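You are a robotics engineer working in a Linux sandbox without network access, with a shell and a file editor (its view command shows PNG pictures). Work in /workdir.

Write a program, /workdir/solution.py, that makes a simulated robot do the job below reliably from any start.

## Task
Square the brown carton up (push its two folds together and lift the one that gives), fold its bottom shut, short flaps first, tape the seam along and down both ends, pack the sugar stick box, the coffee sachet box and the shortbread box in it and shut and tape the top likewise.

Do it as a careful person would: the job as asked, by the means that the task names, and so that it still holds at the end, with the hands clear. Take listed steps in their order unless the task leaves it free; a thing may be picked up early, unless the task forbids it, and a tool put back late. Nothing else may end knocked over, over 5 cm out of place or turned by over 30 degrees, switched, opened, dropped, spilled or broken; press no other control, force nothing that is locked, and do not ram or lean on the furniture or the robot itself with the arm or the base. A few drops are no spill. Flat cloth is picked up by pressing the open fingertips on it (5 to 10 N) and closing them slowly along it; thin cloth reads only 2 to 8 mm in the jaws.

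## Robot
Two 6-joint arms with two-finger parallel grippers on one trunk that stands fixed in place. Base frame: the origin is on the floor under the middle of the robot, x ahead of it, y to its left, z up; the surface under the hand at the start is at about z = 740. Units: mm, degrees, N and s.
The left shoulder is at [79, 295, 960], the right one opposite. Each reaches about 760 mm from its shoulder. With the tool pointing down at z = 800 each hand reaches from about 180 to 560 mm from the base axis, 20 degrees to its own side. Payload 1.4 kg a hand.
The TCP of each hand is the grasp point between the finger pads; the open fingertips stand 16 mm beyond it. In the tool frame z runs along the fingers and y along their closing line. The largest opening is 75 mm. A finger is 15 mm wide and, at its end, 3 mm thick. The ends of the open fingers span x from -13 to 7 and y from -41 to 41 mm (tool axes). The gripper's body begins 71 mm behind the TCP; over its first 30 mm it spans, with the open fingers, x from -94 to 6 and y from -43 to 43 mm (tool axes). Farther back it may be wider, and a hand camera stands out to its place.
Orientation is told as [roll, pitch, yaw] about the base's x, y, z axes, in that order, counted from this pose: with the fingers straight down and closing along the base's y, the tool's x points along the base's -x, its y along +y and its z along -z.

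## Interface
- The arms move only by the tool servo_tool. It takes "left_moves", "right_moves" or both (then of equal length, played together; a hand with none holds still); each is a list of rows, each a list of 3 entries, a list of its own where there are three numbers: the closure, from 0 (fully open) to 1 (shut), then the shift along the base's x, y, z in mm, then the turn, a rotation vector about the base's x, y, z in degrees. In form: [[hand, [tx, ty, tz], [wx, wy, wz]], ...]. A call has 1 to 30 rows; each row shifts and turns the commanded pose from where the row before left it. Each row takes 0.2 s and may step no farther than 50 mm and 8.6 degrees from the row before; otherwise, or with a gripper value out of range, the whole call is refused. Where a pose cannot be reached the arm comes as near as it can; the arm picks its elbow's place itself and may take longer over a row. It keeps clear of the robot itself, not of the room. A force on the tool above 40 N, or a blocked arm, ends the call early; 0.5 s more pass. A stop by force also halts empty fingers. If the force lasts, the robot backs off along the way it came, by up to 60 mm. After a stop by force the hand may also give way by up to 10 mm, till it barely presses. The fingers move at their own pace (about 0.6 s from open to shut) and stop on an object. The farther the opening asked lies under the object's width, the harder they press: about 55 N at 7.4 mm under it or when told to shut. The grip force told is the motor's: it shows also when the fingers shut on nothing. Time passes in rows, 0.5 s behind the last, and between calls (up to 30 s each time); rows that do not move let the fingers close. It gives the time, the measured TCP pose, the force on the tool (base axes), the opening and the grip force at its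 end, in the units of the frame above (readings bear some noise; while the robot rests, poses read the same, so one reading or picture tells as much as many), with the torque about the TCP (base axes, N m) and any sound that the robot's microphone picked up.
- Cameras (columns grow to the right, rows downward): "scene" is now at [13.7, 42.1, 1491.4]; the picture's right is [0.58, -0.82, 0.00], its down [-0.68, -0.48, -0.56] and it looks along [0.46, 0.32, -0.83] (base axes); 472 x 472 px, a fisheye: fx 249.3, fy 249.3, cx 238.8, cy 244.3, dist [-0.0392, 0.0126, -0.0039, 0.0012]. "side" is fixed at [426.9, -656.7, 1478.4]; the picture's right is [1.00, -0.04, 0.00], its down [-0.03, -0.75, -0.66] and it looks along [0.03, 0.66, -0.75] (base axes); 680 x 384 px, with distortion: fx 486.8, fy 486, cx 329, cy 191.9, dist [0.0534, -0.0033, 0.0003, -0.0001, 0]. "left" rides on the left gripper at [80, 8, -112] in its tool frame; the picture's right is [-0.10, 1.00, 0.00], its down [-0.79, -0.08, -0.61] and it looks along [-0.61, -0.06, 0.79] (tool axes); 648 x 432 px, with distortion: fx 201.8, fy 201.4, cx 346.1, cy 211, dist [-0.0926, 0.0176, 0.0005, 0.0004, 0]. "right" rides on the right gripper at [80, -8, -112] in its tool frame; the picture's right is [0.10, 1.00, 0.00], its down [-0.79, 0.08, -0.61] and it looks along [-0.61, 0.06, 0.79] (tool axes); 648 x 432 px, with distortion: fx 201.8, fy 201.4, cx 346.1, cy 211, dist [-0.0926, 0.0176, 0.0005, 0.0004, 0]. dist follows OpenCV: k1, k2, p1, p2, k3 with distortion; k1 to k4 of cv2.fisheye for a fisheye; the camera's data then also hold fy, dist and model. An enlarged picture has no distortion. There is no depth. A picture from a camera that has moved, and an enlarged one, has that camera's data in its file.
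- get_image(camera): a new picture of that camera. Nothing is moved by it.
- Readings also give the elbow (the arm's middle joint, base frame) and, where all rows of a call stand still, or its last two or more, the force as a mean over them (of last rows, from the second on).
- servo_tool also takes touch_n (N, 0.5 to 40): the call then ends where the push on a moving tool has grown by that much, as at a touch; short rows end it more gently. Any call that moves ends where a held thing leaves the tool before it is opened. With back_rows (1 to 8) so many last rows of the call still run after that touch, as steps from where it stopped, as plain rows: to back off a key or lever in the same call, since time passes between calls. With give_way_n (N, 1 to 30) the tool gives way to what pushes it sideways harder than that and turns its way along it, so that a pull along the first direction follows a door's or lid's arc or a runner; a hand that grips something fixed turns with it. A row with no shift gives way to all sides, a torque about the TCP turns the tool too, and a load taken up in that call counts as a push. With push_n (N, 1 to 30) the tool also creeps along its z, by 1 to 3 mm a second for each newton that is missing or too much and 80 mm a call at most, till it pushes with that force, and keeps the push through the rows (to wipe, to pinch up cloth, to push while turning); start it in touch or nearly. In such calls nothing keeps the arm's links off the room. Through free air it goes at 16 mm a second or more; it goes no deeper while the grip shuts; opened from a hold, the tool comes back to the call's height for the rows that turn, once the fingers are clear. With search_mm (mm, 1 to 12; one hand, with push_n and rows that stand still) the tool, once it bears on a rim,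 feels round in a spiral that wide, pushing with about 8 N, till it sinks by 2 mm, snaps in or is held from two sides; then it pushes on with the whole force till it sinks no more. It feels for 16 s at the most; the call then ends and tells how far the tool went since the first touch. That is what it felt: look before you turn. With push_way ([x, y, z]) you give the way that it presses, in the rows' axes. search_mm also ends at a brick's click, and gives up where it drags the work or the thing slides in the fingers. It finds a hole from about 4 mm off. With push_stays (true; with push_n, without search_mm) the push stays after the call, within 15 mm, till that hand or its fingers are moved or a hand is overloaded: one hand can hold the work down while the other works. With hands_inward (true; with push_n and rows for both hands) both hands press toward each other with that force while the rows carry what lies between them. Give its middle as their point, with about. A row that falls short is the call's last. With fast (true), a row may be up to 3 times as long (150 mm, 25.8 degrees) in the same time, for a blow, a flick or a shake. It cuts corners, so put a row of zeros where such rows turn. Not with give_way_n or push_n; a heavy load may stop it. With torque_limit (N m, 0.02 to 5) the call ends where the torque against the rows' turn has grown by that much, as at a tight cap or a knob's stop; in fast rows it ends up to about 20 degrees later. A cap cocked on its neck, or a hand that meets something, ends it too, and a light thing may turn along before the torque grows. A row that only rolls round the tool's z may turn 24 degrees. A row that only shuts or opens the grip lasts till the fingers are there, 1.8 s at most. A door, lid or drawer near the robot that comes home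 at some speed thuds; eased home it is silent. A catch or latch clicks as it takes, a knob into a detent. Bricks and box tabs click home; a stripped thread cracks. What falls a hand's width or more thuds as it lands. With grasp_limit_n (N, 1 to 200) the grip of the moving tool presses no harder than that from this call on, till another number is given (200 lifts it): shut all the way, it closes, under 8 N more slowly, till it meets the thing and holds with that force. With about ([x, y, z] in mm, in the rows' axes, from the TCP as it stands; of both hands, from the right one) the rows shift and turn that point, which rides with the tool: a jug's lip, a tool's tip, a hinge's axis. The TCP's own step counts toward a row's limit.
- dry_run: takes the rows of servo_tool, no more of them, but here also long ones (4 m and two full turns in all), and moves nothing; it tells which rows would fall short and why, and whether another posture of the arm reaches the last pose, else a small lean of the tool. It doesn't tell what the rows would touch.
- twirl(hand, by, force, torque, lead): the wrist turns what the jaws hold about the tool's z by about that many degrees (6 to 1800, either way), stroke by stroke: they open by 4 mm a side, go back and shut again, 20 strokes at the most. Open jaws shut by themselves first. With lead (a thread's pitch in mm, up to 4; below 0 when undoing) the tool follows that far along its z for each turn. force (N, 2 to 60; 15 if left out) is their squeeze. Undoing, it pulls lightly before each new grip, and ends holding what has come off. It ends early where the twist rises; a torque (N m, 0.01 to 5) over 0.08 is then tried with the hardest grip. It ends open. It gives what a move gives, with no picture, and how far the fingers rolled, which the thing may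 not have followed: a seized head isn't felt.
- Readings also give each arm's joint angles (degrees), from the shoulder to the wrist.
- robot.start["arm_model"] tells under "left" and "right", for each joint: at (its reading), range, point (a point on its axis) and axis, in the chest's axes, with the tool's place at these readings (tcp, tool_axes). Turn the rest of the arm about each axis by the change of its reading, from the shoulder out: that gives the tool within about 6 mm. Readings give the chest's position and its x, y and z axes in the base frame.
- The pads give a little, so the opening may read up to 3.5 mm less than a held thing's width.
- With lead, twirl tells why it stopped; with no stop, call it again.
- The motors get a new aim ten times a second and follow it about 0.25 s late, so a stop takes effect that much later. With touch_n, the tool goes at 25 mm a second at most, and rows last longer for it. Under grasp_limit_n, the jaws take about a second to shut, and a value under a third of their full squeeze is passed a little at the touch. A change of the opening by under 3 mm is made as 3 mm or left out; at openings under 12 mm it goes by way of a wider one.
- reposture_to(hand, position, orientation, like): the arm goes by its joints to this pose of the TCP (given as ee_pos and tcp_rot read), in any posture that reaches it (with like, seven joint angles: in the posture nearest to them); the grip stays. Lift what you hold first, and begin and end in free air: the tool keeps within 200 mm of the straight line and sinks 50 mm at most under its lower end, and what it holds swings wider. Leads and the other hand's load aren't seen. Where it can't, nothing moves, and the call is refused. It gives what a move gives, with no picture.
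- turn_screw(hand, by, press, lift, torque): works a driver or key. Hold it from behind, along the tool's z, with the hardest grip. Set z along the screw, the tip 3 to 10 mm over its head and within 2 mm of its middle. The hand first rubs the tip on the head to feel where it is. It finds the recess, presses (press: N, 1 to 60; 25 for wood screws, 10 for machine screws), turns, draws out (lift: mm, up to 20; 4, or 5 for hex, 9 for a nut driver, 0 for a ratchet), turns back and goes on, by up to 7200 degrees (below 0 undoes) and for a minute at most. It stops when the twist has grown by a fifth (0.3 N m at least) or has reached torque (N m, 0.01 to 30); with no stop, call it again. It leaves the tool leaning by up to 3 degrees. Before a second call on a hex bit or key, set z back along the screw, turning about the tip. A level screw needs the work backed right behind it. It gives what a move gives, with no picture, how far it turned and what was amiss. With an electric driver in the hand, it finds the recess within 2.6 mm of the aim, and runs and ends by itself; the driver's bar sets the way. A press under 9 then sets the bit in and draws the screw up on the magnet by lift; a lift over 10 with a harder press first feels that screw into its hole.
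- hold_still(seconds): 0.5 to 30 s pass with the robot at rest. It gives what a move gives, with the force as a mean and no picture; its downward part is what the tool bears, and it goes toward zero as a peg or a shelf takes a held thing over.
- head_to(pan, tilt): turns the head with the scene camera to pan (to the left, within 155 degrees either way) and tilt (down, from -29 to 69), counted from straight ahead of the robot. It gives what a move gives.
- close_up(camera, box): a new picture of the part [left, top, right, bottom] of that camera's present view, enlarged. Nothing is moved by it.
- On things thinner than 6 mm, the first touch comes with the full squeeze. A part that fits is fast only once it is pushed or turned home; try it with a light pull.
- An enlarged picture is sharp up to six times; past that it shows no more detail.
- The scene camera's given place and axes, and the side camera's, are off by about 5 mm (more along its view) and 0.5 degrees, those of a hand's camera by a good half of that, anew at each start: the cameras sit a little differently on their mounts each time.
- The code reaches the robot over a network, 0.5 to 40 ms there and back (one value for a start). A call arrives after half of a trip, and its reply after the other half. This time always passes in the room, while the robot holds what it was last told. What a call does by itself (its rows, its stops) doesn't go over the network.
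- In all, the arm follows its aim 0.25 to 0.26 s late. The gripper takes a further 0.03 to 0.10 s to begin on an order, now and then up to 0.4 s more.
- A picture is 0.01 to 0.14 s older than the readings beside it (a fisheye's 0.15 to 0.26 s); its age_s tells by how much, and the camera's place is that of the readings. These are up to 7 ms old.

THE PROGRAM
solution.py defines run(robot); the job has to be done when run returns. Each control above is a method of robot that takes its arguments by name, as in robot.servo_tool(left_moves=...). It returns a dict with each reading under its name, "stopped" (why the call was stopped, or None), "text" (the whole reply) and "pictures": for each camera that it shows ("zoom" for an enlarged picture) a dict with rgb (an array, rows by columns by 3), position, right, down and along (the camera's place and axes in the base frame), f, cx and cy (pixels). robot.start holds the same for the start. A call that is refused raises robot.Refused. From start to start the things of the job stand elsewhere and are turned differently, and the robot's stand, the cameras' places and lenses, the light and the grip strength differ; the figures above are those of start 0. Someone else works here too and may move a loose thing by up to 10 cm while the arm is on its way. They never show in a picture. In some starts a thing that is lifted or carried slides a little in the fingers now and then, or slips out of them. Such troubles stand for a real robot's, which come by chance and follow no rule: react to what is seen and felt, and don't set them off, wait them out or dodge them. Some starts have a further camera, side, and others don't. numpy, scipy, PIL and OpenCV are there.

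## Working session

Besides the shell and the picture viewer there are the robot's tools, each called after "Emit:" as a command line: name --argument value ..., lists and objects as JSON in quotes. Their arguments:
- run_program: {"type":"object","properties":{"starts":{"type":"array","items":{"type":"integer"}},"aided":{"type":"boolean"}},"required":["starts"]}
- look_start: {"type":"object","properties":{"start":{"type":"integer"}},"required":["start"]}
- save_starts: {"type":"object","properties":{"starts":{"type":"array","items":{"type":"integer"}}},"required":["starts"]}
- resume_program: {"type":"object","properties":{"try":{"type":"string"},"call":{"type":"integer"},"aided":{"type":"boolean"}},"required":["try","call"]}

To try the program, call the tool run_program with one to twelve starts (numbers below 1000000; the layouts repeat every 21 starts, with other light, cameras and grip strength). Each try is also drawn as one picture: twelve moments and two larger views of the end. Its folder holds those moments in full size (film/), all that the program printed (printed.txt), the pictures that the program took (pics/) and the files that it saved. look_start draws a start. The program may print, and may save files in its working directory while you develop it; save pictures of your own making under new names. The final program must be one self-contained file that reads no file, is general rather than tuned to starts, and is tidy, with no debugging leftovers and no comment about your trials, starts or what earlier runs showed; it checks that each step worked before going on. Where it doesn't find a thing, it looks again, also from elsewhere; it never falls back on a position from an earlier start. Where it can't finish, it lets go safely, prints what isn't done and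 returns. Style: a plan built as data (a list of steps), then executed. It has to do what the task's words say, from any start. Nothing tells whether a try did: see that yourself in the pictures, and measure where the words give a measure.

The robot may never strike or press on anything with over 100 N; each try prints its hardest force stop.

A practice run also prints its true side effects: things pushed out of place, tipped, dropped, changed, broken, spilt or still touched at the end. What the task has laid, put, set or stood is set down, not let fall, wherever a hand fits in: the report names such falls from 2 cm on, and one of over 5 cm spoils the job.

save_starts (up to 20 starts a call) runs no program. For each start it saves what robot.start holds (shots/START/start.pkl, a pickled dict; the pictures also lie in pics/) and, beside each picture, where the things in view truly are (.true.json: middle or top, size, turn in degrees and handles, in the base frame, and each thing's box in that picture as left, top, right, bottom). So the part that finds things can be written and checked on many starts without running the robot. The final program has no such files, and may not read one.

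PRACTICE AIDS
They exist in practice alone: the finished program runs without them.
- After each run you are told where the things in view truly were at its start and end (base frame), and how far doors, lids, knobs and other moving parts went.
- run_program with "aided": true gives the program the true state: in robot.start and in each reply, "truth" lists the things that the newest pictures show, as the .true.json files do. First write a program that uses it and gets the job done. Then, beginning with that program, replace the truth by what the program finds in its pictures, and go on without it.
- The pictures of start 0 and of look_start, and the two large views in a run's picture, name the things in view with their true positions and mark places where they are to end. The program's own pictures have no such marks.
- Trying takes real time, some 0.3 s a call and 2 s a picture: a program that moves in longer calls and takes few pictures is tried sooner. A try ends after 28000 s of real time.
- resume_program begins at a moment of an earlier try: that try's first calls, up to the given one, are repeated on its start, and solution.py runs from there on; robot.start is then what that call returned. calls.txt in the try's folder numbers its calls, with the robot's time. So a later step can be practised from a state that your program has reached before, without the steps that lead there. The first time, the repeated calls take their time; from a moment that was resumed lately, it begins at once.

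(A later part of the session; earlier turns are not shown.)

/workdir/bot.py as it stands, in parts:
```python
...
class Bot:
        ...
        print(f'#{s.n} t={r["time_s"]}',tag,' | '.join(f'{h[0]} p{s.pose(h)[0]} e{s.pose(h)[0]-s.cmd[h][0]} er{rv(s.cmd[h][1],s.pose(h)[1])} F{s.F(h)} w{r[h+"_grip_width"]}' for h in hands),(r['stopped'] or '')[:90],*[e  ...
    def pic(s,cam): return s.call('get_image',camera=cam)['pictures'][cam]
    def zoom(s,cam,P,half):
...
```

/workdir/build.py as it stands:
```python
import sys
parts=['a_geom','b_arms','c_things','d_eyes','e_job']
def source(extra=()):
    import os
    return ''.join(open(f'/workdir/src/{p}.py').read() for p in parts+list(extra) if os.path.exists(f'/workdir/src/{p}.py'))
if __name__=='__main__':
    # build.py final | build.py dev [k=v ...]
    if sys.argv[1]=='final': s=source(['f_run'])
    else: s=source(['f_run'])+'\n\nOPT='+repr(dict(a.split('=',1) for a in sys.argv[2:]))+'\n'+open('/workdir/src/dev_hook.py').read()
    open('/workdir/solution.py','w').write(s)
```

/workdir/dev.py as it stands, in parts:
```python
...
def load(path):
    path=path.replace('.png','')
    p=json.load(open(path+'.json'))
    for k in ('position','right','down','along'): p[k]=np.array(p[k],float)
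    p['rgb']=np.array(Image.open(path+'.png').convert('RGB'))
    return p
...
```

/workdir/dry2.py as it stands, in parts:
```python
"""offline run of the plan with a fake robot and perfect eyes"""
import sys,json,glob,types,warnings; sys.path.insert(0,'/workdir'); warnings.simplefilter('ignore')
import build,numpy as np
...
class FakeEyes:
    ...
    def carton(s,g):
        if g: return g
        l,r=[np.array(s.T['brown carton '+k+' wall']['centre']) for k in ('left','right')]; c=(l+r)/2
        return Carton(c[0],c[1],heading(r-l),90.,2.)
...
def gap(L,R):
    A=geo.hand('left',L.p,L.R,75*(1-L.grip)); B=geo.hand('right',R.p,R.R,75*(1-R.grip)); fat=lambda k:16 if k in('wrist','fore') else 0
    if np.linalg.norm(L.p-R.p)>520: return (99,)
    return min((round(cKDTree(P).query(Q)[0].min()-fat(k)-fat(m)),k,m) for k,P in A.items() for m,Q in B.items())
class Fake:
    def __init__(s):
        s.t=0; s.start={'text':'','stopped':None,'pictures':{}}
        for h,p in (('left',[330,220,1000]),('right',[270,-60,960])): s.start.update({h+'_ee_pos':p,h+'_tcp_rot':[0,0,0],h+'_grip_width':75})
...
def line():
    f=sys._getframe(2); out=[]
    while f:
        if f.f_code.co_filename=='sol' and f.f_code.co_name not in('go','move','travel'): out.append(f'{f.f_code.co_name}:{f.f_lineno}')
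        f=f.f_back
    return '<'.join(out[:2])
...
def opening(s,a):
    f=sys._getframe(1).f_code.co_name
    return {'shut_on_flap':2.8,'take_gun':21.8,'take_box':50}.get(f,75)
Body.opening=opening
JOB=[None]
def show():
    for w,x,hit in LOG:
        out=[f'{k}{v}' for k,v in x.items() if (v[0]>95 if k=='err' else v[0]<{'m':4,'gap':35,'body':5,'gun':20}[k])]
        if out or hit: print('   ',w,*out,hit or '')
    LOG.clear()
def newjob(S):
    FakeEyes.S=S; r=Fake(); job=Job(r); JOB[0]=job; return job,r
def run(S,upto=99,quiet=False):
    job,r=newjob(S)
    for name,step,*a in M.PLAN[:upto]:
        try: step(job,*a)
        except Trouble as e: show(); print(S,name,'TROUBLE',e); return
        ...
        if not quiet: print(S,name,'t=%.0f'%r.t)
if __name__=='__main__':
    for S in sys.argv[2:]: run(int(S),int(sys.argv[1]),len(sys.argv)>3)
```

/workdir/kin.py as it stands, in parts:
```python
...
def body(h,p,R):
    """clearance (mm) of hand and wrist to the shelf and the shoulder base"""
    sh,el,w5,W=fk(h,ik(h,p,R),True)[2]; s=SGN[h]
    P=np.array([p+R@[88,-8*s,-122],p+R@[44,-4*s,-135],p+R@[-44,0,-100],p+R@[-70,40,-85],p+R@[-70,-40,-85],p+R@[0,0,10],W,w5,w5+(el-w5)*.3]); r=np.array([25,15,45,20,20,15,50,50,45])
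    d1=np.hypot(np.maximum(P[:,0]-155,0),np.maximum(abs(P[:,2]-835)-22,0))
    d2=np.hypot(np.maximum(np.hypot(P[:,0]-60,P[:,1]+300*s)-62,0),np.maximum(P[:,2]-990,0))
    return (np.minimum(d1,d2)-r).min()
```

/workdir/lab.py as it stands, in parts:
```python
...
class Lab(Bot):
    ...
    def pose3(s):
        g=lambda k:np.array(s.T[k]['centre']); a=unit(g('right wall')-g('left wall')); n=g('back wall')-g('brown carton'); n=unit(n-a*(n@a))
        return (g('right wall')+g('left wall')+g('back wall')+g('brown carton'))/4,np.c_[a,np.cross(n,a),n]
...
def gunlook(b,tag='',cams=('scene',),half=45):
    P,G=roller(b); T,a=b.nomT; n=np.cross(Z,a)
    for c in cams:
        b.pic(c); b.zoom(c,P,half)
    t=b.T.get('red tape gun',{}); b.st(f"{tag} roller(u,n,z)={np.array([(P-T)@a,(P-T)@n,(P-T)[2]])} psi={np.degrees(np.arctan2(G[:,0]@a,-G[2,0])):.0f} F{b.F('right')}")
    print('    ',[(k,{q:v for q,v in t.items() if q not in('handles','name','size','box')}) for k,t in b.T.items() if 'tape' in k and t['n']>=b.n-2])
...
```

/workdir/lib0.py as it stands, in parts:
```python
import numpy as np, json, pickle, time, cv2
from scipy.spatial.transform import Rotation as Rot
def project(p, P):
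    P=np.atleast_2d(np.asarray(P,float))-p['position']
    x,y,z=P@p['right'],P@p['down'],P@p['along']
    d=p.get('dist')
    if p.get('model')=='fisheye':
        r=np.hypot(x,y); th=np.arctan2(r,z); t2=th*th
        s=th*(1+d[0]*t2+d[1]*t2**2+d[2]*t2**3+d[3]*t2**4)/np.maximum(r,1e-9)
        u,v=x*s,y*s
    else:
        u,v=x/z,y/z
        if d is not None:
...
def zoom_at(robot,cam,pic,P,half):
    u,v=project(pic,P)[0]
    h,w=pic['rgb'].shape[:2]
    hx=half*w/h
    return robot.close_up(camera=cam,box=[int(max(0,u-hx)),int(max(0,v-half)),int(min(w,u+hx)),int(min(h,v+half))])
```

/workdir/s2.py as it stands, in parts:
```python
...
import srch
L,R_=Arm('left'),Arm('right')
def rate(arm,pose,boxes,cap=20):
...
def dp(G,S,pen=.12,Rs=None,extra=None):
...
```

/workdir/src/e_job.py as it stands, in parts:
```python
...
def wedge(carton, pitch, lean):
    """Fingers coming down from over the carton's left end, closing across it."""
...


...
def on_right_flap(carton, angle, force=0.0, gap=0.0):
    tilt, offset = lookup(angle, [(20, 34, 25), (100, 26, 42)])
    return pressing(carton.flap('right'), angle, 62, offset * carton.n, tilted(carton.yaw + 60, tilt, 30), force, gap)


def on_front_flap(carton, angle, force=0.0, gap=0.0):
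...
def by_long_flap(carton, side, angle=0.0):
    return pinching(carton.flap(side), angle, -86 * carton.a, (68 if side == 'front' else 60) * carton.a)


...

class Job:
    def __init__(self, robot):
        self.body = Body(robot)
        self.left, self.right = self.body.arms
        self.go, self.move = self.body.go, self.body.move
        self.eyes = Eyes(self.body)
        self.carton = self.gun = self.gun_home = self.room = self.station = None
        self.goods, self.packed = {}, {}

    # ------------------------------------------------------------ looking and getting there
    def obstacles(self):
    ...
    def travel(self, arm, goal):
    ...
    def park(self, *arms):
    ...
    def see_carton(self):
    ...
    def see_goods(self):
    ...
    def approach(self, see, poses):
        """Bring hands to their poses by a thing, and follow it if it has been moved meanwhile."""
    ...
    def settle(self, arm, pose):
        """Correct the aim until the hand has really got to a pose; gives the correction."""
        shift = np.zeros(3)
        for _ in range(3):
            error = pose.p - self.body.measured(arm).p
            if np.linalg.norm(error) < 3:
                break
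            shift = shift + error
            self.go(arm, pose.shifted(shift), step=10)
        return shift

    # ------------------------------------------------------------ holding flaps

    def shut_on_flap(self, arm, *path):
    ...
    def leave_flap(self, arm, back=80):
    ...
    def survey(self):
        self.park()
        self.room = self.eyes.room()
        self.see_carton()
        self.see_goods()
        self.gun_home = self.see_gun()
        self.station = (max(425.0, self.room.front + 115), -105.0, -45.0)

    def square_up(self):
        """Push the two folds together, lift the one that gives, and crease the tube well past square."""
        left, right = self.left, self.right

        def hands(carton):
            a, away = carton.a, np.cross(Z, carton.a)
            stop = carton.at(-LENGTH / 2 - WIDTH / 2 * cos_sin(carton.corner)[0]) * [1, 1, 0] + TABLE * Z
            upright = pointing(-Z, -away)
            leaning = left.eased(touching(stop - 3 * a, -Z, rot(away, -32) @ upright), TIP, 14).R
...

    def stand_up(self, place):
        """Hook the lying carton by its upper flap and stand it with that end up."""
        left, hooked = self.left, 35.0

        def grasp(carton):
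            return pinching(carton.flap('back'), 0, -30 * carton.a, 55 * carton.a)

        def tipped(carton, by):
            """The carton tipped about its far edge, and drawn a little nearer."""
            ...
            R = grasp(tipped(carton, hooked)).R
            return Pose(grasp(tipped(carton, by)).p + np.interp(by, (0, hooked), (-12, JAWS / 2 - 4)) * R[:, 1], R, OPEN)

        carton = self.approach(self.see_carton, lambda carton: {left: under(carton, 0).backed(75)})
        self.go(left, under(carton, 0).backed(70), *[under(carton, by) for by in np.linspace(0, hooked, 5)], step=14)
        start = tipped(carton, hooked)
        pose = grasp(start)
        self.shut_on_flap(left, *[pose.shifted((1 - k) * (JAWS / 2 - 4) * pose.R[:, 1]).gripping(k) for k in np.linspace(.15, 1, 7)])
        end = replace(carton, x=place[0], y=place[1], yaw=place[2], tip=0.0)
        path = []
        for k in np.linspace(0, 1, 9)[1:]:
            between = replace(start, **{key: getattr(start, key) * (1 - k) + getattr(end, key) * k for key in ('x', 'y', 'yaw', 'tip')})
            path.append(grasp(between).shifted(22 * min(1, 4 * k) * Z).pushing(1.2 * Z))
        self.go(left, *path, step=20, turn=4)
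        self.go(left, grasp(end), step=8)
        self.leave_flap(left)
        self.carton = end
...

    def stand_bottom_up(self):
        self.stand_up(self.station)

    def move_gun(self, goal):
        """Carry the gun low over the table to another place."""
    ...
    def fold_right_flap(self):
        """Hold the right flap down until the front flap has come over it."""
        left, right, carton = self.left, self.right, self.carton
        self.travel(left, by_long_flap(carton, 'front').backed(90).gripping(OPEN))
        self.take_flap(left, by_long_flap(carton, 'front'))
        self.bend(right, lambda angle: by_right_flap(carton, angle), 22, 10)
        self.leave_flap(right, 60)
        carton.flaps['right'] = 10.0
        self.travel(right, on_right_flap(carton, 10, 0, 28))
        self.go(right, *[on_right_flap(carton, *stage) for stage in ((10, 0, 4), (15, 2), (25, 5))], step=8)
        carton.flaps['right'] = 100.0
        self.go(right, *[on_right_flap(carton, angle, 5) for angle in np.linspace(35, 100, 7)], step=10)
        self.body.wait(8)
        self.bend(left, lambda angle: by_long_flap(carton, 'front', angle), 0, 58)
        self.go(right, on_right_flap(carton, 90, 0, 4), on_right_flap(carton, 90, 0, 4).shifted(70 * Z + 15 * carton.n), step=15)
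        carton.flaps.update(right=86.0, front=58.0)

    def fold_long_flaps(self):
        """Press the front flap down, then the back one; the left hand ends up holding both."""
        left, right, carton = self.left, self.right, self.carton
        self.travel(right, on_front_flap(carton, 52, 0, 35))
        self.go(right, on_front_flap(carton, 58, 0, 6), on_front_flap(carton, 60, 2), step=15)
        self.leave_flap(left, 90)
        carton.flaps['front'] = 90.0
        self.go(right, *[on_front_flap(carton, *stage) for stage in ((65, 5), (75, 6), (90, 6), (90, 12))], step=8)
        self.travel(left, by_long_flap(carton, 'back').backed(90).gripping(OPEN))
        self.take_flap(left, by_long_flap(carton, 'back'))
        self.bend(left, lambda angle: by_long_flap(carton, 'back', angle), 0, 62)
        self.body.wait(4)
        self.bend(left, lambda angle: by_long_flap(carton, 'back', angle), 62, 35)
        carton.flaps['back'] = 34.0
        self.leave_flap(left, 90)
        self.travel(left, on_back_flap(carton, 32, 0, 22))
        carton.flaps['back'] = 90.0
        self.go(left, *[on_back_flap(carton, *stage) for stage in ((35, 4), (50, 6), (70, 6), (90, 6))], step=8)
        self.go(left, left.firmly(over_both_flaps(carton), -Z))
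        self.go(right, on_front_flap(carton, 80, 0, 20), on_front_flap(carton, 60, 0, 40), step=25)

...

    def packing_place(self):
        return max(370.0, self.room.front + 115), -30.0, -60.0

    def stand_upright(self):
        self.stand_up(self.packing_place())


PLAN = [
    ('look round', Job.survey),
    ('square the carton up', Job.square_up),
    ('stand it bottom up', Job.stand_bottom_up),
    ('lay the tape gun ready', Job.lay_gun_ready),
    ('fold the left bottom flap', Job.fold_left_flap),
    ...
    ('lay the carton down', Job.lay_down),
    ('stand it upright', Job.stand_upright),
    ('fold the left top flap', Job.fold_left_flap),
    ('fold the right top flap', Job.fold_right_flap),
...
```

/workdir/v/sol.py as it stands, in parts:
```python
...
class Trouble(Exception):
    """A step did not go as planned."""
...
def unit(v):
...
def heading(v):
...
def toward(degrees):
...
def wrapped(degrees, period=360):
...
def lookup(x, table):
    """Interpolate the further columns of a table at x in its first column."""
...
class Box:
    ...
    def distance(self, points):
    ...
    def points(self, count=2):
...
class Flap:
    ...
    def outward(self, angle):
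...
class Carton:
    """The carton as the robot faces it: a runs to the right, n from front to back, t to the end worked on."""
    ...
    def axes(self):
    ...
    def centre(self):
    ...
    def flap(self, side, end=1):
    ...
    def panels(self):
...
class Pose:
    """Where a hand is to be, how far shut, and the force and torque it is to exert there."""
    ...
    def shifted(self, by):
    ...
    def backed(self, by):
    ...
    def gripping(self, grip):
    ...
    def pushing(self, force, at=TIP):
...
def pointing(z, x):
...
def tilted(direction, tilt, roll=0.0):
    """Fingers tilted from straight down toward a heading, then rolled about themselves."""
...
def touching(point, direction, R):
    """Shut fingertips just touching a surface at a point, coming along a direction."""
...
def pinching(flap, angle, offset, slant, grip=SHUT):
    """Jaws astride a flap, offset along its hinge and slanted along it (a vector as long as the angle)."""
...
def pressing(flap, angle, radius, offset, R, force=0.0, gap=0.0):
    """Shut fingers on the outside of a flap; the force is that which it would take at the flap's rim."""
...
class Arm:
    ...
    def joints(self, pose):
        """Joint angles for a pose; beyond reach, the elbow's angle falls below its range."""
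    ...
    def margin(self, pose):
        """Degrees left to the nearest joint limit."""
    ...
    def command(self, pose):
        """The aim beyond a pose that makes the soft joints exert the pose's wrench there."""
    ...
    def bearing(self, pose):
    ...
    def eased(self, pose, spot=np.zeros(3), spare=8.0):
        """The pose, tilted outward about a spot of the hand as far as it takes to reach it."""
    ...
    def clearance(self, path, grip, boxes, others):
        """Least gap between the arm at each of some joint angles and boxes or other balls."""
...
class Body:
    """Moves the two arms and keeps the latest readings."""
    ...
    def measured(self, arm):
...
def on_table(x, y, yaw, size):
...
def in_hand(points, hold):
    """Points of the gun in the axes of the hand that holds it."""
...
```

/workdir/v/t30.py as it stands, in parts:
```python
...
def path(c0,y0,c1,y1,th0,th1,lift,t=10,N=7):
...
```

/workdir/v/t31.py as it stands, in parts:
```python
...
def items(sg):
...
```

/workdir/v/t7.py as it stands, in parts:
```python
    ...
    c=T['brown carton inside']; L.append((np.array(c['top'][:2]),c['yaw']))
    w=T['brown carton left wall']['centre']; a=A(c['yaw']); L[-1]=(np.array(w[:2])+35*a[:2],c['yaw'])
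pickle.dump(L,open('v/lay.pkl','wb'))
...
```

```bash
cd /workdir && cat > v/t40.py <<'E'
import sys; sys.path.insert(0,'/workdir')
from s2 import *
from multiprocessing import Pool
FS=(5,25,45,70,100)
G=[(h,t,r,o) for h in (60,75,90,105,120) for t in (25,35,45) for r in (-90,-60,-30,0,30,60,90) for o in (0,25,45)]
def one(st):
    S=np.zeros((len(FS),len(G)))
    for i,f in enumerate(FS):
        c=Carton(*st[:3],floored=st[3],flaps=dict(left=86,right=f,front=0,back=0)); P=c.panels(); B=[P[j] for j in (3,6,7,9,10)]
        if f>90: c2=replace(c,flaps=dict(c.flaps,front=58)); B.append(c2.panels()[7])
        for j,g in enumerate(G):
            pose=pressing(c.flap('right'),f,62,g[3]*c.n,tilted(c.yaw+g[0],g[1],g[2]),5)
            tipc=pose.p+pose.R@TIP-c.flap('right').hinge; gap_=tipc@c.flap('right').outward(f)
            S[i,j]=rate(R_,pose,B)-max(0,gap_-12)
            if S[i,j]>0:
                for fl in ((0,58) if f>90 else (0,)): S[i,j]=min(S[i,j],gap(by_long_flap(c,'front',fl),R_.command(pose))[0]-32)
    return S
if __name__=='__main__':
    ST=[(x,-105,-45,fl) for x in (425,455) for fl in (False,True)]
    Ss=Pool(2).map(one,ST)
    for st,S in zip(ST,Ss): print(st,dp(G,S))
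    print('all',dp(G,np.min(Ss,0)))
    c=Carton(425,-105,-45,floored=True)
    for g in (60,68,72,76,80):
      for u in (-86,-95):
        print(g,u,[(f,round(rate(L,p,[c.panels()[10]],40)),round(L.margin(p)),round(geo.body('left',p.p,p.R)),round(geo.body('left',p.backed(90).p,p.R))) for f in (0,30,58) for p in [pinching(c.flap('front'),f,u*c.a,g*c.a,.55)]])
E
time python3 v/t40.py
```

```text
(425, -105, -45, False) [((105, 35, -30, 45), 17), ((105, 35, -30, 45), 20), ((105, 25, -30, 45), 20), ((105, 25, -30, 45), 20), ((105, 25, -30, 45), 13)]
(425, -105, -45, True) [((120, 25, -30, 45), 15), ((120, 25, -30, 45), 20), ((120, 25, -30, 45), 20), ((120, 25, -30, 45), 20), ((120, 25, -30, 45), 15)]
(455, -105, -45, False) [((105, 35, -30, 45), 16), ((105, 35, -30, 45), 20), ((105, 35, -30, 45), 20), ((105, 25, -30, 45), 20), ((105, 25, -30, 45), 13)]
(455, -105, -45, True) [((105, 25, -30, 45), 16), ((105, 25, -30, 45), 20), ((105, 25, -30, 45), 20), ((105, 25, -30, 45), 20), ((105, 25, -30, 45), 13)]
all [((105, 35, -30, 45), 16), ((105, 35, -30, 45), 20), ((105, 35, -30, 45), 20), ((105, 25, -30, 45), 20), ((105, 25, -30, 45), 13)]
60 -86 [(0, 33, 50, 33, 54), (30, 40, 42, 43, 42), (58, -1, 30, 48, 28)]
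60 -95 [(0, 28, 48, 28, 54), (30, 37, 40, 37, 40), (58, -1, 28, 42, 23)]
68 -86 [(0, 27, 43, 27, 22), (30, 34, 36, 34, 11), (58, 0, 17, 38, 2)]
68 -95 [(0, 21, 41, 21, 22), (30, 28, 34, 28, 10), (58, 9, 16, 32, -4)]
72 -86 [(0, 27, 40, 27, 6), (30, 32, 33, 32, -3), (58, 8, 11, 34, -9)]
72 -95 [(0, 21, 38, 21, 6), (30, 26, 31, 26, -4), (58, 10, 10, 28, -15)]
76 -86 [(0, 30, 36, 30, -10), (30, 25, 25, 31, -18), (58, 6, 6, 31, -18)]
76 -95 [(0, 23, 35, 23, -10), (30, 24, 24, 25, -18), (58, 4, 4, 24, -24)]
80 -86 [(0, 27, 27, 33, -25), (30, 17, 17, 31, -25), (58, 1, 1, 28, -25)]
80 -95 [(0, 26, 26, 26, -25), (30, 16, 16, 24, -25), (58, -31, -1, 22, -25)]
real	0m30.408s
user	0m47.729s
sys	0m0.211s
```

```bash
cd /workdir && python3 - <<'E'
s=open('src/e_job.py').read()
s=s.replace("""    tilt, offset = lookup(angle, [(20, 34, 25), (100, 26, 42)])
    return pressing(carton.flap('right'), angle, 62, offset * carton.n, tilted(carton.yaw + 60, tilt, 30), force, gap)""","""    tilt, offset = lookup(angle, [(20, 34, 36), (100, 26, 44)])
    return pressing(carton.flap('right'), angle, 62, offset * carton.n, tilted(carton.yaw + 105, tilt, -30), force, gap)""")
s=s.replace("""    return pinching(carton.flap(side), angle, -86 * carton.a, (68 if side == 'front' else 60) * carton.a)""","""    offset, slant = (-94, 66) if side == 'front' else (-86, 60)
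    return pinching(carton.flap(side), angle, offset * carton.a, slant * carton.a)""")
s=s.replace("'front', angle), 0, 58)","'front', angle), 0, 55)").replace("front=58.0","front=55.0").replace("on_front_flap(carton, 52, 0, 35)","on_front_flap(carton, 50, 0, 35)").replace("on_front_flap(carton, 58, 0, 6), on_front_flap(carton, 60, 2)","on_front_flap(carton, 55, 0, 6), on_front_flap(carton, 57, 2)")
s=s.replace("""on_front_flap(carton, 57, 2), step=15)
        self.leave_flap(left, 90)""","""on_front_flap(carton, 57, 2), step=15)
        self.leave_flap(left, 65)""")
open('src/e_job.py','w').write(s)
E
cat > v/t41.py <<'E'
import sys; sys.path.insert(0,'/workdir')
from s2 import *
from multiprocessing import Pool
ZS=(990,965,940,915,890,860,830,800,775)
def one(k):
    st,L0=k; c=Carton(*st,floored=True); P=c.panels(); P=[P[j] for j in (0,1,3,4,6,7,9,10)]; R0_=wedge(c,0,L0); out=[]
    box=on_table(0,0,0,(135,54,40)).points(3)-[0,0,TABLE+40-8]; held=(box@c.axes.T)@R0_
    prev=None
    for z in ZS:
        best=(-99,)
        for u in ((46,) if z<800 else (-10,5,20,35,46)):
          for n in ((-30,) if z<800 else (-25,0)):
            for le in ((0,) if z<800 else (0,7,14,21,28)):
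              for pi in ((0,) if z<800 else (0,8,16)):
                R=rot(c.a,pi)@rot(c.n,-le)@R0_; p=Pose(c.at(u,n)*[1,1,0]+z*Z,R,.2)
                m=L.margin(p.pushing(2.2*Z))
                if m<=best[0]: continue
                m=min(rate(L,p.pushing(2.2*Z),P,30),min(b.distance(p.p+held@R.T).min() for b in P)+(10 if z<830 else 0))-le*.05-pi*.1
                best=max(best,(round(m),u,n,le,pi))
        out.append(best)
    return out
if __name__=='__main__':
    K=[((x,y,w),l) for x in (370,425) for y in (-30,10) for w in (-50,-70) for l in (18,26)]
    for k,o in zip(K,Pool(2).map(one,K)): print(k,*o)
E
time python3 v/t41.py
```

```text
((370, -30, -50), 18) (30, -10, 0, 7, 0) (30, 20, 0, 7, 0) (30, 5, 0, 7, 0) (30, 20, 0, 0, 0) (30, 20, 0, 0, 0) (18, 35, 0, 0, 0) (17, 35, 0, 0, 0) (17, 35, 0, 0, 0) (0, 46, -30, 0, 0)
((370, -30, -50), 26) (30, 46, 0, 7, 0) (30, 20, 0, 7, 0) (30, 20, 0, 0, 0) (30, 20, 0, 0, 0) (29, -10, 0, 0, 0) (12, 35, 0, 0, 0) (6, 46, 0, 0, 8) (16, 46, 0, 0, 0) (0, 46, -30, 0, 0)
((370, -30, -70), 18) (29, 46, 0, 28, 0) (30, 20, 0, 7, 0) (30, 5, 0, 7, 0) (30, 20, -25, 0, 0) (30, 20, 0, 0, 0) (17, 35, 0, 0, 8) (17, 35, 0, 0, 0) (17, 35, 0, 0, 0) (0, 46, -30, 0, 0)
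((370, -30, -70), 26) (30, 46, 0, 7, 0) (30, 20, 0, 7, 0) (30, 20, 0, 0, 0) (30, 20, 0, 0, 0) (29, -10, 0, 0, 0) (12, 35, 0, 0, 0) (6, 46, 0, 0, 8) (16, 46, 0, 0, 0) (0, 46, -30, 0, 0)
((370, 10, -50), 18) (30, 20, 0, 7, 0) (30, 20, 0, 7, 0) (30, 20, 0, 0, 0) (30, 20, 0, 0, 0) (30, 20, 0, 0, 0) (18, 35, 0, 0, 0) (17, 35, 0, 0, 0) (17, 35, 0, 0, 0) (0, 46, -30, 0, 0)
((370, 10, -50), 26) (30, 46, 0, 7, 0) (30, 20, 0, 7, 0) (30, 20, 0, 0, 0) (30, 20, 0, 0, 0) (29, -10, 0, 0, 0) (12, 35, 0, 0, 0) (6, 46, 0, 0, 8) (16, 46, 0, 0, 0) (0, 46, -30, 0, 0)
((370, 10, -70), 18) (30, 5, -25, 7, 0) (30, 20, 0, 7, 0) (30, 5, 0, 7, 0) (30, 20, 0, 0, 0) (30, 20, 0, 0, 0) (17, 35, 0, 0, 8) (17, 35, 0, 0, 0) (17, 35, 0, 0, 0) (0, 46, -30, 0, 0)
((370, 10, -70), 26) (30, 46, 0, 7, 0) (30, 20, 0, 7, 0) (30, 20, 0, 0, 0) (30, 20, 0, 0, 0) (29, -10, 0, 0, 0) (12, 35, 0, 0, 0) (6, 46, 0, 0, 8) (16, 46, 0, 0, 0) (0, 46, -30, 0, 0)
((425, -30, -50), 18) (29, 46, 0, 28, 0) (30, -10, 0, 7, 0) (30, 5, 0, 7, 0) (30, 5, 0, 7, 0) (30, 5, 0, 0, 0) (18, 35, 0, 0, 0) (17, 35, 0, 0, 0) (17, 35, 0, 0, 0) (0, 46, -30, 0, 0)
((425, -30, -50), 26) (30, 46, 0, 7, 0) (30, 20, 0, 7, 0) (30, 20, 0, 0, 0) (30, 20, 0, 0, 0) (29, -10, 0, 0, 0) (12, 35, 0, 0, 0) (6, 46, 0, 0, 8) (16, 46, 0, 0, 0) (0, 46, -30, 0, 0)
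((425, -30, -70), 18) (29, 46, 0, 28, 0) (29, 46, 0, 28, 0) (30, 5, 0, 7, 0) (30, 5, 0, 7, 0) (30, -10, 0, 7, 0) (17, 35, 0, 0, 8) (17, 35, 0, 0, 0) (17, 35, 0, 0, 0) (0, 46, -30, 0, 0)
((425, -30, -70), 26) (30, 35, -25, 7, 0) (30, 20, 0, 7, 0) (30, 20, -25, 0, 0) (30, 20, 0, 0, 0) (29, -10, 0, 0, 0) (12, 35, 0, 0, 0) (6, 46, 0, 0, 8) (16, 46, 0, 0, 0) (0, 46, -30, 0, 0)
((425, 10, -50), 18) (29, 46, 0, 28, 0) (30, 20, 0, 7, 0) (30, 5, 0, 7, 0) (30, 5, 0, 7, 0) (30, 20, 0, 0, 0) (18, 35, 0, 0, 0) (17, 35, 0, 0, 0) (17, 35, 0, 0, 0) (0, 46, -30, 0, 0)
((425, 10, -50), 26) (30, 46, 0, 7, 0) (30, 20, 0, 7, 0) (30, 20, 0, 0, 0) (30, 20, 0, 0, 0) (29, -10, 0, 0, 0) (12, 35, 0, 0, 0) (6, 46, 0, 0, 8) (16, 46, 0, 0, 0) (0, 46, -30, 0, 0)
((425, 10, -70), 18) (29, 46, 0, 28, 0) (30, 5, -25, 7, 0) (30, 5, 0, 7, 0) (30, 5, 0, 7, 0) (30, 20, 0, 0, 0) (17, 35, 0, 0, 8) (17, 35, 0, 0, 0) (17, 35, 0, 0, 0) (0, 46, -30, 0, 0)
((425, 10, -70), 26) (30, 46, 0, 7, 0) (30, 20, 0, 7, 0) (30, 20, 0, 0, 0) (30, 20, 0, 0, 0) (29, -10, 0, 0, 0) (12, 35, 0, 0, 0) (6, 46, 0, 0, 8) (16, 46, 0, 0, 0) (0, 46, -30, 0, 0)
real	0m26.152s
user	0m38.053s
sys	0m0.192s
```

```bash
cd /workdir && python3 - <<'E'
s=open('src/e_job.py').read()
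s=s.replace('''class Job:
''','''def box_grasp(box, way, lean):
    """Jaws across a box, the fingers leaning along it, one way or the other."""
    along = way * box.axes[:, 0]
    R = rot(np.cross(Z, along), -lean) @ pointing(-Z, -along)
    return Pose(box.centre + (box.size[2] / 2 - 8) * Z - 8 * along, R, OPEN)


def on_box(arm, point, force=0 * Z):
    """One fingertip's edge on top of a box, the arm stretched as need be."""
    R = arm.eased(touching(point, -Z, tilted(heading(point - arm.base), 25, -55 * arm.sign)), TIP, 12).R
    return touching(point, -Z, R).pushing(force)


PACKING_LEAN = 18
# where each box goes: across the carton, height over its floor, and how far the hand leans off the wall
PACKING = {'sugar stick box': (37, 0, 8), 'coffee sachet box': (-37, 0, -8), 'shortbread box': (-14, 39, 0)}


class Job:
''')
s=s.replace("self.station = (max(425.0, self.room.front + 115), -105.0, -45.0)","self.station = (max(STATION[0], self.room.front + 110), *STATION[1:])")
s=s.replace("PACKING_LEAN = 18\n","STATION = (420.0, -55.0, -45.0)\nPACKING_LEAN = 18\n")
s=s.replace('''    def square_up(self):''','''    def best_grasp(self, box, leans, others):
        """The way and lean at which the left hand takes a box best, or None."""
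        left, rated = self.left, []
        for way, lean in ((way, lean) for lean in leans for way in (1, -1)):
            pose = box_grasp(box, way, lean)
            reach = min(left.margin(pose.shifted(height * Z)) for height in (0, 70))
            if reach > 6:
                room = left.clearance([left.joints(pose)], OPEN, others, np.array([[0, 0, 0, 0]]))[0]
                rated.append((min(reach, 20) + 3 * min(room, 6) - abs(lean - PACKING_LEAN) / 10, room, way, lean))
        return max(rated)[2:] if rated and max(rated)[1] > -6 else None

    def others(self, name):
        return [box for box in self.obstacles() if box is not self.goods[name]]

    def work_space(self):
        """Boxes that cover the table where the carton is going to be handled."""
        start, end = np.array([self.carton.x, self.carton.y, self.carton.yaw]), np.array(self.station)
        if self.carton.corner < 60:
            start[:2] -= WIDTH / 2 * self.carton.a[:2]
        return [on_table(*(start + (end - start) * k), (LENGTH + 50, 280, 100)) for k in (0, .5, 1)]

    def well_placed(self, box, others):
        return (min(space.distance(box.points(4)).min() for space in self.work_space()) > 0
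                and self.best_grasp(box, [PACKING_LEAN], others) is not None)

    def free_places(self, name):
        """Places for a box where it is out of the way and easy to take, the nearest first."""
        box, others, places = self.goods[name], self.others(name), []
        for x in np.arange(self.room.front + 50, 600, 25):
            for y in np.arange(100, self.room.left - 50, 25):
                for yaw in (0, -45, -90, 45):
                    place = on_table(x, y, yaw, box.size)
                    roomy = on_table(x, y, yaw, box.size + [30, 75, 0]).points(5)
                    corners = place.points()
                    if (corners[:, 0].min() > self.room.front + 20 and corners[:, 1].max() < self.room.left - 20
                            and all(other.distance(roomy).min() > 0 for other in others)):
                        places.append(place)
        places.sort(key=lambda place: np.linalg.norm(place.centre - box.centre))
        return (place for place in places if self.well_placed(replace(place, size=place.size + [30, 30, 0]), others))

    def take_box(self, name, leans):
        """Lift a box with the left hand; gives the way and lean of the grasp."""
        left = self.left

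        def grasp(goods):
            choice = self.best_grasp(goods[name], leans, self.others(name))
            if choice is None:
                raise Trouble(f'the {name} cannot be taken where it is')
            return choice

        goods = self.approach(self.see_goods, lambda goods: {left: box_grasp(goods[name], *grasp(goods)).shifted(70 * Z)})
        box, choice = goods[name], grasp(goods)
        pose = box_grasp(box, *choice)
        self.go(left, pose.shifted(45 * Z), pose, step=14)
        self.go(left, pose.gripping(SHUT), grasp_limit_n=35)
        if abs(self.body.opening(left) + 2 - box.size[1]) > 6:
            self.go(left, pose, pose, pose.shifted(70 * Z))
            raise Trouble(f'the left hand has not got the {name}')
        balls = box.centre + np.outer((-40, 0, 40), box.axes[:, 0])
        left.load = np.c_[(balls - pose.p) @ pose.R, [28] * 3]
        left.weight, left.mass_centre = GOODS_WEIGHT, left.load[1, :3]
        del self.goods[name]
        self.go(left, left.bearing(pose.gripping(SHUT).shifted(70 * Z)), step=15)
        return choice

    def set_box_down(self, pose, width):
        left = self.left
        pose = pose.gripping(SHUT)
        shift = self.settle(left, left.bearing(pose.shifted(45 * Z)))
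        self.go(left, left.bearing(pose.shifted(shift + 10 * Z)), pose.shifted(shift * [1, 1, 0] - 3 * Z), step=8)
        left.load, left.weight = np.zeros((0, 4)), 0.0
        pose = pose.gripping(1 - (width + 11) / JAWS)
        self.go(left, pose, pose, pose.shifted(45 * Z), step=12)

    def carry_aside(self, name, place):
        left = self.left
        _, lean = self.take_box(name, (PACKING_LEAN, 30, 42, 6))
        poses = [box_grasp(place, way, lean) for way in (1, -1)]
        pose = max(poses, key=lambda pose: min(left.margin(pose), left.margin(pose.shifted(70 * Z))))
        self.travel(left, pose.gripping(SHUT).shifted(70 * Z))
        self.set_box_down(pose, place.size[1])
        self.goods[name] = place

    def drag_nearer(self, name):
        """Draw a box that is out of reach toward the left arm by a fingertip on its top."""
        def plan(goods):
            box, others, rated = goods[name], self.others(name), []
            for arm in self.body.arms:
                for way in (1, -1):
                    start = box.centre + way * (box.size[0] / 2 - 26) * box.axes[:, 0] + box.size[2] / 2 * Z
                    if min(arm.margin(on_box(arm, start + height * Z)) for height in (0, 50)) < 6:
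                        continue
                    for direction in heading(self.left.base - start) + np.arange(-75, 76, 15):
                        for length in (60, 110, 160):
                            end = start + length * toward(direction)
                            swept = on_table(*((start + end) / 2)[:2], direction, (length + 70, 70, 20)).points(6)
                            if arm.margin(on_box(arm, end)) > 6 and all(other.distance(swept).min() > 0 for other in others):
                                cost = max(np.linalg.norm((end - self.left.base)[:2]), 470) + length / 10
                                rated.append((cost - 20 * way * box.axes[:, 0] @ toward(direction), arm, start, end))
            if not rated:
                raise Trouble(f'the {name} is out of reach')
            return min(rated, key=lambda option: option[0])[1:]

        def waiting(goods):
            arm, start, _ = plan(goods)
            return {arm: on_box(arm, start + 50 * Z)}

        arm, start, end = plan(self.approach(self.see_goods, waiting))
        pull = -8 * Z + 3 * unit(end - start)
        self.go(arm, on_box(arm, start + 8 * Z), on_box(arm, start, -8 * Z), step=9)
        self.go(arm, *[on_box(arm, start + (end - start) * k, pull) for k in (.05, .3, .6, 1)], step=12)
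        self.go(arm, on_box(arm, end), on_box(arm, end + 50 * Z))

    def tidy_goods(self):
        """Move the goods that are in the carton's way or out of reach."""
        for _ in range(12):
            goods = self.see_goods()
            astray = [name for name, box in goods.items() if not self.well_placed(box, self.others(name))]
            if not astray:
                return
            astray.sort(key=lambda name: np.linalg.norm(goods[name].centre - self.left.base))
            name = next((name for name in astray if self.best_grasp(goods[name], (PACKING_LEAN, 30, 42, 6), self.others(name))), None)
            if name is None:
                self.drag_nearer(astray[0])
            else:
                place = next(self.free_places(name), None)
                if place is None:
                    raise Trouble(f'there is no room for the {name}')
                self.carry_aside(name, place)
            self.park()
        raise Trouble('the goods are not ready')

    def pack(self, name):
        left, (across, height, roll) = self.left, PACKING[name]
        self.take_box(name, [PACKING_LEAN])
        carton = self.see_carton()
        size, R = GOODS[name], wedge(carton, 0, PACKING_LEAN)

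        def over(u, n, t, roll=0.0):
            return left.eased(Pose(carton.at(u, n, t), rot(carton.a, roll) @ R), spare=12)

        depth = -SHORT_HINGE + BOARD / 2 + height + size[2] - 8 + abs(roll) * .45
        entry = [over(5, 0, 195), over(15, 0, 140), over(30, 0, 100), over(36, across * .5, depth + 65, roll * .5)]
        self.travel(left, entry[0])
        self.go(left, *map(left.bearing, entry[1:]), step=14)
        self.set_box_down(over(38, across, depth, roll), size[1])
        self.go(left, *[pose.gripping(left.pose.grip) for pose in entry[:0:-1]], over(5, 0, 175).gripping(left.pose.grip), step=16)
        self.packed[name] = True
        self.park()

    def square_up(self):''')
s=s.replace('''    def packing_place(self):
        return max(370.0, self.room.front + 115), -30.0, -60.0

    def stand_upright(self):
        self.stand_up(self.packing_place())

''','')
s=s.replace('''    def stand_bottom_up(self):
        self.stand_up(self.station)

''','').replace("def stand_up(self, place):","def stand_up(self):").replace("end = replace(carton, x=place[0], y=place[1], yaw=place[2], tip=0.0)","end = replace(carton, tip=0.0, **dict(zip(('x', 'y', 'yaw'), self.station)))")
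s=s.replace("Job.stand_bottom_up","Job.stand_up").replace("""Job.stand_upright),
""","""Job.stand_up),
    *[(f'pack the {name}', Job.pack, name) for name in GOODS],
""").replace("""    ('square the carton up',""","""    ('set the goods ready', Job.tidy_goods),
    ('square the carton up',""")
open('src/e_job.py','w').write(s)
s=open('dry2.py').read()
s=s.replace("JOB=[None]","""JOB=[None]
_drag=Job.drag_nearer
def drag(job,name):
    P=[]; go=job.go
    def spy(arm,*p,**k): P.append(p[0].p+p[0].R@TIP); go(arm,*p,**k)
    job.go=spy; _drag(job,name); job.go=go; b=job.goods[name]; d=(P[-1]-P[0])*[1,1,0]; e=(P[0]-b.centre)*[1,1,0]; r=np.linalg.norm(e)
    w=np.exp(-np.linalg.norm(d)/60); e2=unit(unit(e)*w+unit(d)*(1-w)); c=P[-1]-e2*r
    job.goods[name]=on_table(c[0],c[1],heading(e2),b.size); print('    drag',name,b.centre[:2],'->',c[:2])
Job.drag_nearer=drag
_carry=Job.carry_aside
def carry(job,name,place): print('    carry',name,job.goods[name].centre[:2],'->',place.centre[:2],round(heading(place.axes[:,0]))); _carry(job,name,place)
Job.carry_aside=carry""")
open('dry2.py','w').write(s)
E
time python3 dry2.py 99 1
```

```text
1 look round t=10
1 set the goods ready t=10
    square_up:827 err(110, 'right') 
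    square_up:827 err(124, 'right') 
    square_up:827 err(124, 'right') 
    square_up:849 m(2, 'right', 8, 'cmd') 
1 square the carton up t=86
1 stand it bottom up t=117
1 lay the tape gun ready t=131
1 fold the left bottom flap t=185
    bend:637<fold_right_flap:968 {'lrail/bu': 4}
1 fold the right bottom flap t=220
    leave_flap:634<fold_long_flaps:977 {'lrail/bu': 4}
1 fold the long bottom flaps t=262
1 tape the bottom t=346
1 lay the carton down t=377
1 stand it upright t=408
    settle:615<set_box_down:717 {'lrail/bu': -1}
1 pack the sugar stick box t=444
    settle:615<set_box_down:717 {'lrail/fu': -1}
1 pack the coffee sachet box t=481
1 pack the shortbread box t=518
1 fold the left top flap t=569
    bend:637<fold_right_flap:968 {'lrail/bu': 4}
1 fold the right top flap t=604
    leave_flap:634<fold_long_flaps:977 {'lrail/bu': 4}
1 fold the long top flaps t=651
1 tape the top t=735
1 put the tape gun back t=749
real	0m23.710s
user	0m21.433s
sys	0m0.266s
```

```bash
cd /workdir && python3 - <<'E'
s=open('src/e_job.py').read()
s=s.replace('''        shift = np.zeros(3)
        for _ in range(3):
            error = pose.p - self.body.measured(arm).p
            if np.linalg.norm(error) < 3:
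                break
            shift = shift + error
            self.go(arm, pose.shifted(shift), step=10)
        return shift
''','''        shift = np.zeros(3)
        for _ in range(3):
            self.go(arm, pose.shifted(shift), step=12)
            error = pose.p - self.body.measured(arm).p
            if np.linalg.norm(error) < 4:
                break
            if np.linalg.norm(error) > 30:
                raise Trouble(f'the {arm.side} hand is held back')
            shift = shift + error
        return shift
''')
open('src/e_job.py','w').write(s)
E
cat > src/f_run.py <<'E'


def run(robot):
    job = Job(robot)
    for name, step, *arguments in PLAN:
        try:
            step(job, *arguments)
        except Trouble as trouble:
            print(f'Could not {name}: {trouble}')
            return
E
cat > src/dev_hook.py <<'E'
# ======== development only
import sys,pickle,warnings,types,traceback
warnings.simplefilter('ignore'); np.set_printoptions(precision=1,suppress=True,linewidth=200)
sys.path.insert(0,'/workdir')
from lib0 import project as _project
EDGE=dict(enumerate([(250,735),(260,520),(200,600),(245,530),(295,440),(330,530),(240,600),(210,620),(340,470),(205,500),(265,550),(225,520),(300,520),(205,600),(340,540),(270,500),(270,500),(200,520),(230,600),(215,600),(270,460)]))
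D=types.SimpleNamespace(n=0,T={},job=None,looks=[],states={},start=None)
def note(reply):
    for t in reply.get('truth',[]): D.T[t['name'].replace('brown carton ','')]=dict(t,n=D.n)
def true_carton(guess=None):
    T=D.T; g=lambda k:np.array(T[k]['centre'],float)
    if not all(k in T for k in ('right wall','left wall','back wall','brown carton')): return None
    a=unit(g('right wall')-g('left wall')); C=(g('right wall')+g('left wall'))/2
    d=g('back wall')-g('brown carton'); t=np.array(T['back wall']['axis'],float); corner=T['right wall']['now']
    if 'back top flap' in T and 'back bottom flap' in T: t=unit(np.array(T['back top flap']['pivot'])-T['back bottom flap']['pivot'])
    a=np.array(T['back top flap']['axis'],float) if 'back top flap' in T else a
    a=unit(a)*np.sign(a@toward(-65)); yaw=heading(a); floored=guess.floored if guess else False
    end='top' if floored else 'bottom'; t=unit(g('back '+end+' flap') if 0 else np.array(T['back '+end+' flap']['pivot'])-g('back wall'))
    tip=np.degrees(np.arctan2(-t@np.cross(Z,a),t[2])); n=np.cross(t,a)
    if (g('back wall')-g('brown carton'))@n<0: d=-d
    if abs(corner-90)>1.5 and (d@a>0)!=(corner<90): corner=180-corner
    flaps={}
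    for k in SIDES:
        f=T.get(f'{k} {end} flap')
        if f:
            v=g(k+' wall' if k!='front' else 'brown carton')-C
            if k in('left','right'): side='right' if v@a>0 else 'left'
            else: side='back' if v@n>0 else 'front'
            flaps[side]=f['now']
    c=Carton(C[0],C[1],yaw,tip,corner,floored,dict(dict.fromkeys(SIDES,0.),**flaps)); c.z=C[2]; c.roll=np.degrees(np.arcsin(a[2])); return c
def cstr(c):
    if c is None: return '?'
    return f"({c.x:.0f},{c.y:.0f}) yaw {c.yaw:.0f}"+(f" tip {c.tip:.0f}" if abs(c.tip)>1.5 else '')+(f" roll {c.roll:.0f}" if abs(getattr(c,'roll',0))>1.5 else '')+(f" dz {c.z-c.centre[2]:.0f}" if abs(getattr(c,'z',c.centre[2])-c.centre[2])>3 else '')+(f" al {c.corner:.0f}" if abs(c.corner-90)>2.5 else '')+' '+' '.join(f'{k[0]}{v:.0f}' for k,v in c.flaps.items() if abs(v)>1.5)
def true_box(name,size):
    t=D.T[name]; return on_table(*t['centre'][:2],t['yaw'],size)
def record(kind,pic,guess):
    b=D.job.body; D.looks.append(dict(kind=kind,n=D.n,pic={k:v for k,v in pic.items() if k!='rgb'},truth={k:v for k,v in D.T.items() if v['n']==D.n},guess=plain(guess),reading={k:v for k,v in b.reading.items() if k not in('pictures','truth','text')},load=[a.load for a in b.arms],step=D.step))
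    pickle.dump(D.looks,open('looks.pkl','wb'))
def plain(x):
    if isinstance(x,dict): return {k:plain(v) for k,v in x.items()}
    if isinstance(x,list): return [plain(v) for v in x]
    if hasattr(x,'__dataclass_fields__'): return ('__',type(x).__name__,{k:plain(getattr(x,k)) for k in x.__dataclass_fields__})
    return x
def unplain(x):
    if isinstance(x,dict): return {k:unplain(v) for k,v in x.items()}
    if isinstance(x,list): return [unplain(v) for v in x]
    if isinstance(x,tuple) and len(x)==3 and isinstance(x[0],str) and x[0]=='__': return globals()[x[1]](**unplain(x[2]))
    return x
@dataclass
class TrueRoom:
    front: float
    left: float
    fixtures: list
class TruthEyes:
    def __init__(s,body): s.body=body; s.view=None
    def shot(s,kind,P,half,guess):
        if s.view is None:
            s.body.call('head_to',pan=-8,tilt=52); s.view=s.body.call('get_image',camera='scene')['pictures']['scene']; record('view',s.view,None)
        u,v=_project(s.view,P)[0]; u,v=np.clip([u,v],half,472-half)
        record(kind,s.body.call('close_up',camera='scene',box=[int(u-half),int(v-half),int(u+half),int(v+half)])['pictures']['zoom'],guess)
    def room(s):
        s.shot('room',[500,-80,740],190,None); c=np.array(D.T['left wall']['centre'])
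        import json,glob
        best=min((np.linalg.norm(np.array(t['centre'])-c),k) for k in range(21) for f in glob.glob(f'/workdir/shots/{k}/pics/*.true.json') for t in json.load(open(f))['things'] if t['name']=='brown carton left wall')
        return TrueRoom(*EDGE[best[1]],[])
    def carton(s,guess):
        s.shot('carton',guess.centre if guess else [450,-180,740],85 if guess else 120,guess); c=true_carton(guess)
        return Carton(c.x,c.y,c.yaw,90. if c.tip>45 else 0.,c.corner,c.floored,c.flaps)
    def goods(s,names,guess):
        s.shot('goods',[500,150,740],115,guess); return {k:true_box(k,GOODS[k]) for k in names}
    def gun(s,guess):
        s.shot('gun',guess.centre if guess else [520,-500,760],60 if guess else 90,guess); return true_box('red tape gun',GUN_SIZE)
    def roller(s,spot):
        m=s.body.measured(s.body.right); s.shot('roller',m.p+m.R@spot*.7,60,spot); t=D.T['red tape gun']; G=m.R@FROM_AHEAD.T
        P=m.p+in_hand(np.array([[u,v,w] for u,v,w,r in GUN_BALLS]),FROM_AHEAD)@m.R.T; est=m.p+m.R@in_hand(0*Z,FROM_AHEAD); d=np.array(t['centre'])-est; c=D.job.carton
        print('    gun centre true-read (u,n,z)',d@c.axes,'low',t['foot_top_z'][0]-(m.p+m.R@spot)[2]+12,{k:v for k,v in t.items() if k in('yaw','tilt')})
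        return spot+m.R.T@(c.axes@eval(OPT.get('roller','[9,9,7]')))
if OPT.get('eyes','truth')=='truth': Eyes=TruthEyes
_call=Body.call
def call(s,name,**k):
    D.n+=1; r=_call(s,name,**k); note(r); return r
Body.call=call
_move=Body.move
def move(s,paths,**k):
    f=sys._getframe(1); names=[]
    while f:
        if f.f_code.co_name not in('go','move','travel','run','<module>') and f.f_code.co_filename==move.__code__.co_filename: names.append(f'{f.f_code.co_name}:{f.f_lineno}')
        f=f.f_back
    s.sounds0=len(s.sounds)
    try: _move(s,paths,**k)
    except Trouble as e: print('  !!',D.n,names[:2],e); raise
    if any(n.split(':')[0] in OPT.get('v','').split(',') for n in names) and 'park' not in str(names):
        print('  ',D.n,names[0],cstr(true_carton(D.job.carton)),*[f'e{a.side[0]}{(s.measured(a).p-a.pose.p).round()}' for a in paths],s.sounds[s.sounds0:].replace('heard:',''))
Body.move=move
def run(robot):
    note(robot.start); job=D.job=Job(robot); first=0; D.n=0; D.step=''
    if 'resume' in OPT:
        tr,n=OPT['resume'].split(':'); S=pickle.load(open(f'/workdir/runs/{tr}/states.pkl','rb')); D.states={k:v for k,v in S.items() if k<=int(n)}; st=unplain(S[int(n)]); D.n=int(n); first=st['next']; D.T=dict(st['T'],**D.T)
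        job.__dict__.update(st['job']); job.eyes.__dict__.update(st['eyes'])
        for a,x in zip(job.body.arms,st['arms']): a.__dict__.update(x)
    for i,(name,step,*arguments) in list(enumerate(PLAN))[first:int(OPT.get('upto',99))]:
        D.step=name
        try: step(job,*arguments)
        except Trouble as trouble:
            print(f'FAILED {name}: {trouble} |',D.n,cstr(true_carton(job.carton))); return
        except Exception: traceback.print_exc(file=sys.stdout); return
        c=true_carton(job.carton); extra=''
        if name.startswith('pack') and c: t=D.T[arguments[0]]; extra=f"{(np.array(t['centre'])-c.centre)@c.axes} yaw {wrapped(t['yaw']-c.yaw,180):.0f} tilt {t['tilt']}"
        print(f'{i} #{D.n} t={job.body.reading["time_s"]:.0f} {name}:',cstr(c),extra,job.body.sounds.replace('heard:','') if OPT.get('v') is None else ''); job.body.sounds=''
        D.states[D.n]=plain(dict(next=i+1,T=dict(D.T),job={k:v for k,v in job.__dict__.items() if k not in('body','left','right','go','move','eyes')},eyes={k:v for k,v in job.eyes.__dict__.items() if k!='body'},arms=[dict(a.__dict__) for a in job.body.arms]))
        pickle.dump(D.states,open('states.pkl','wb'))
E
python3 dry2.py 99 1 | grep -v "^1 " ; python3 build.py dev v=square_up,stand_up,fold_left_flap,fold_right_flap,fold_long_flaps upto=8
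```

```text
    square_up:829 err(110, 'right') 
    square_up:829 err(124, 'right') 
    square_up:829 err(124, 'right') 
    square_up:851 m(2, 'right', 8, 'cmd') 
    bend:639<fold_right_flap:970 {'lrail/bu': 4}
    leave_flap:636<fold_long_flaps:979 {'lrail/bu': 4}
    bend:639<fold_right_flap:970 {'lrail/bu': 4}
    leave_flap:636<fold_long_flaps:979 {'lrail/bu': 4}
```

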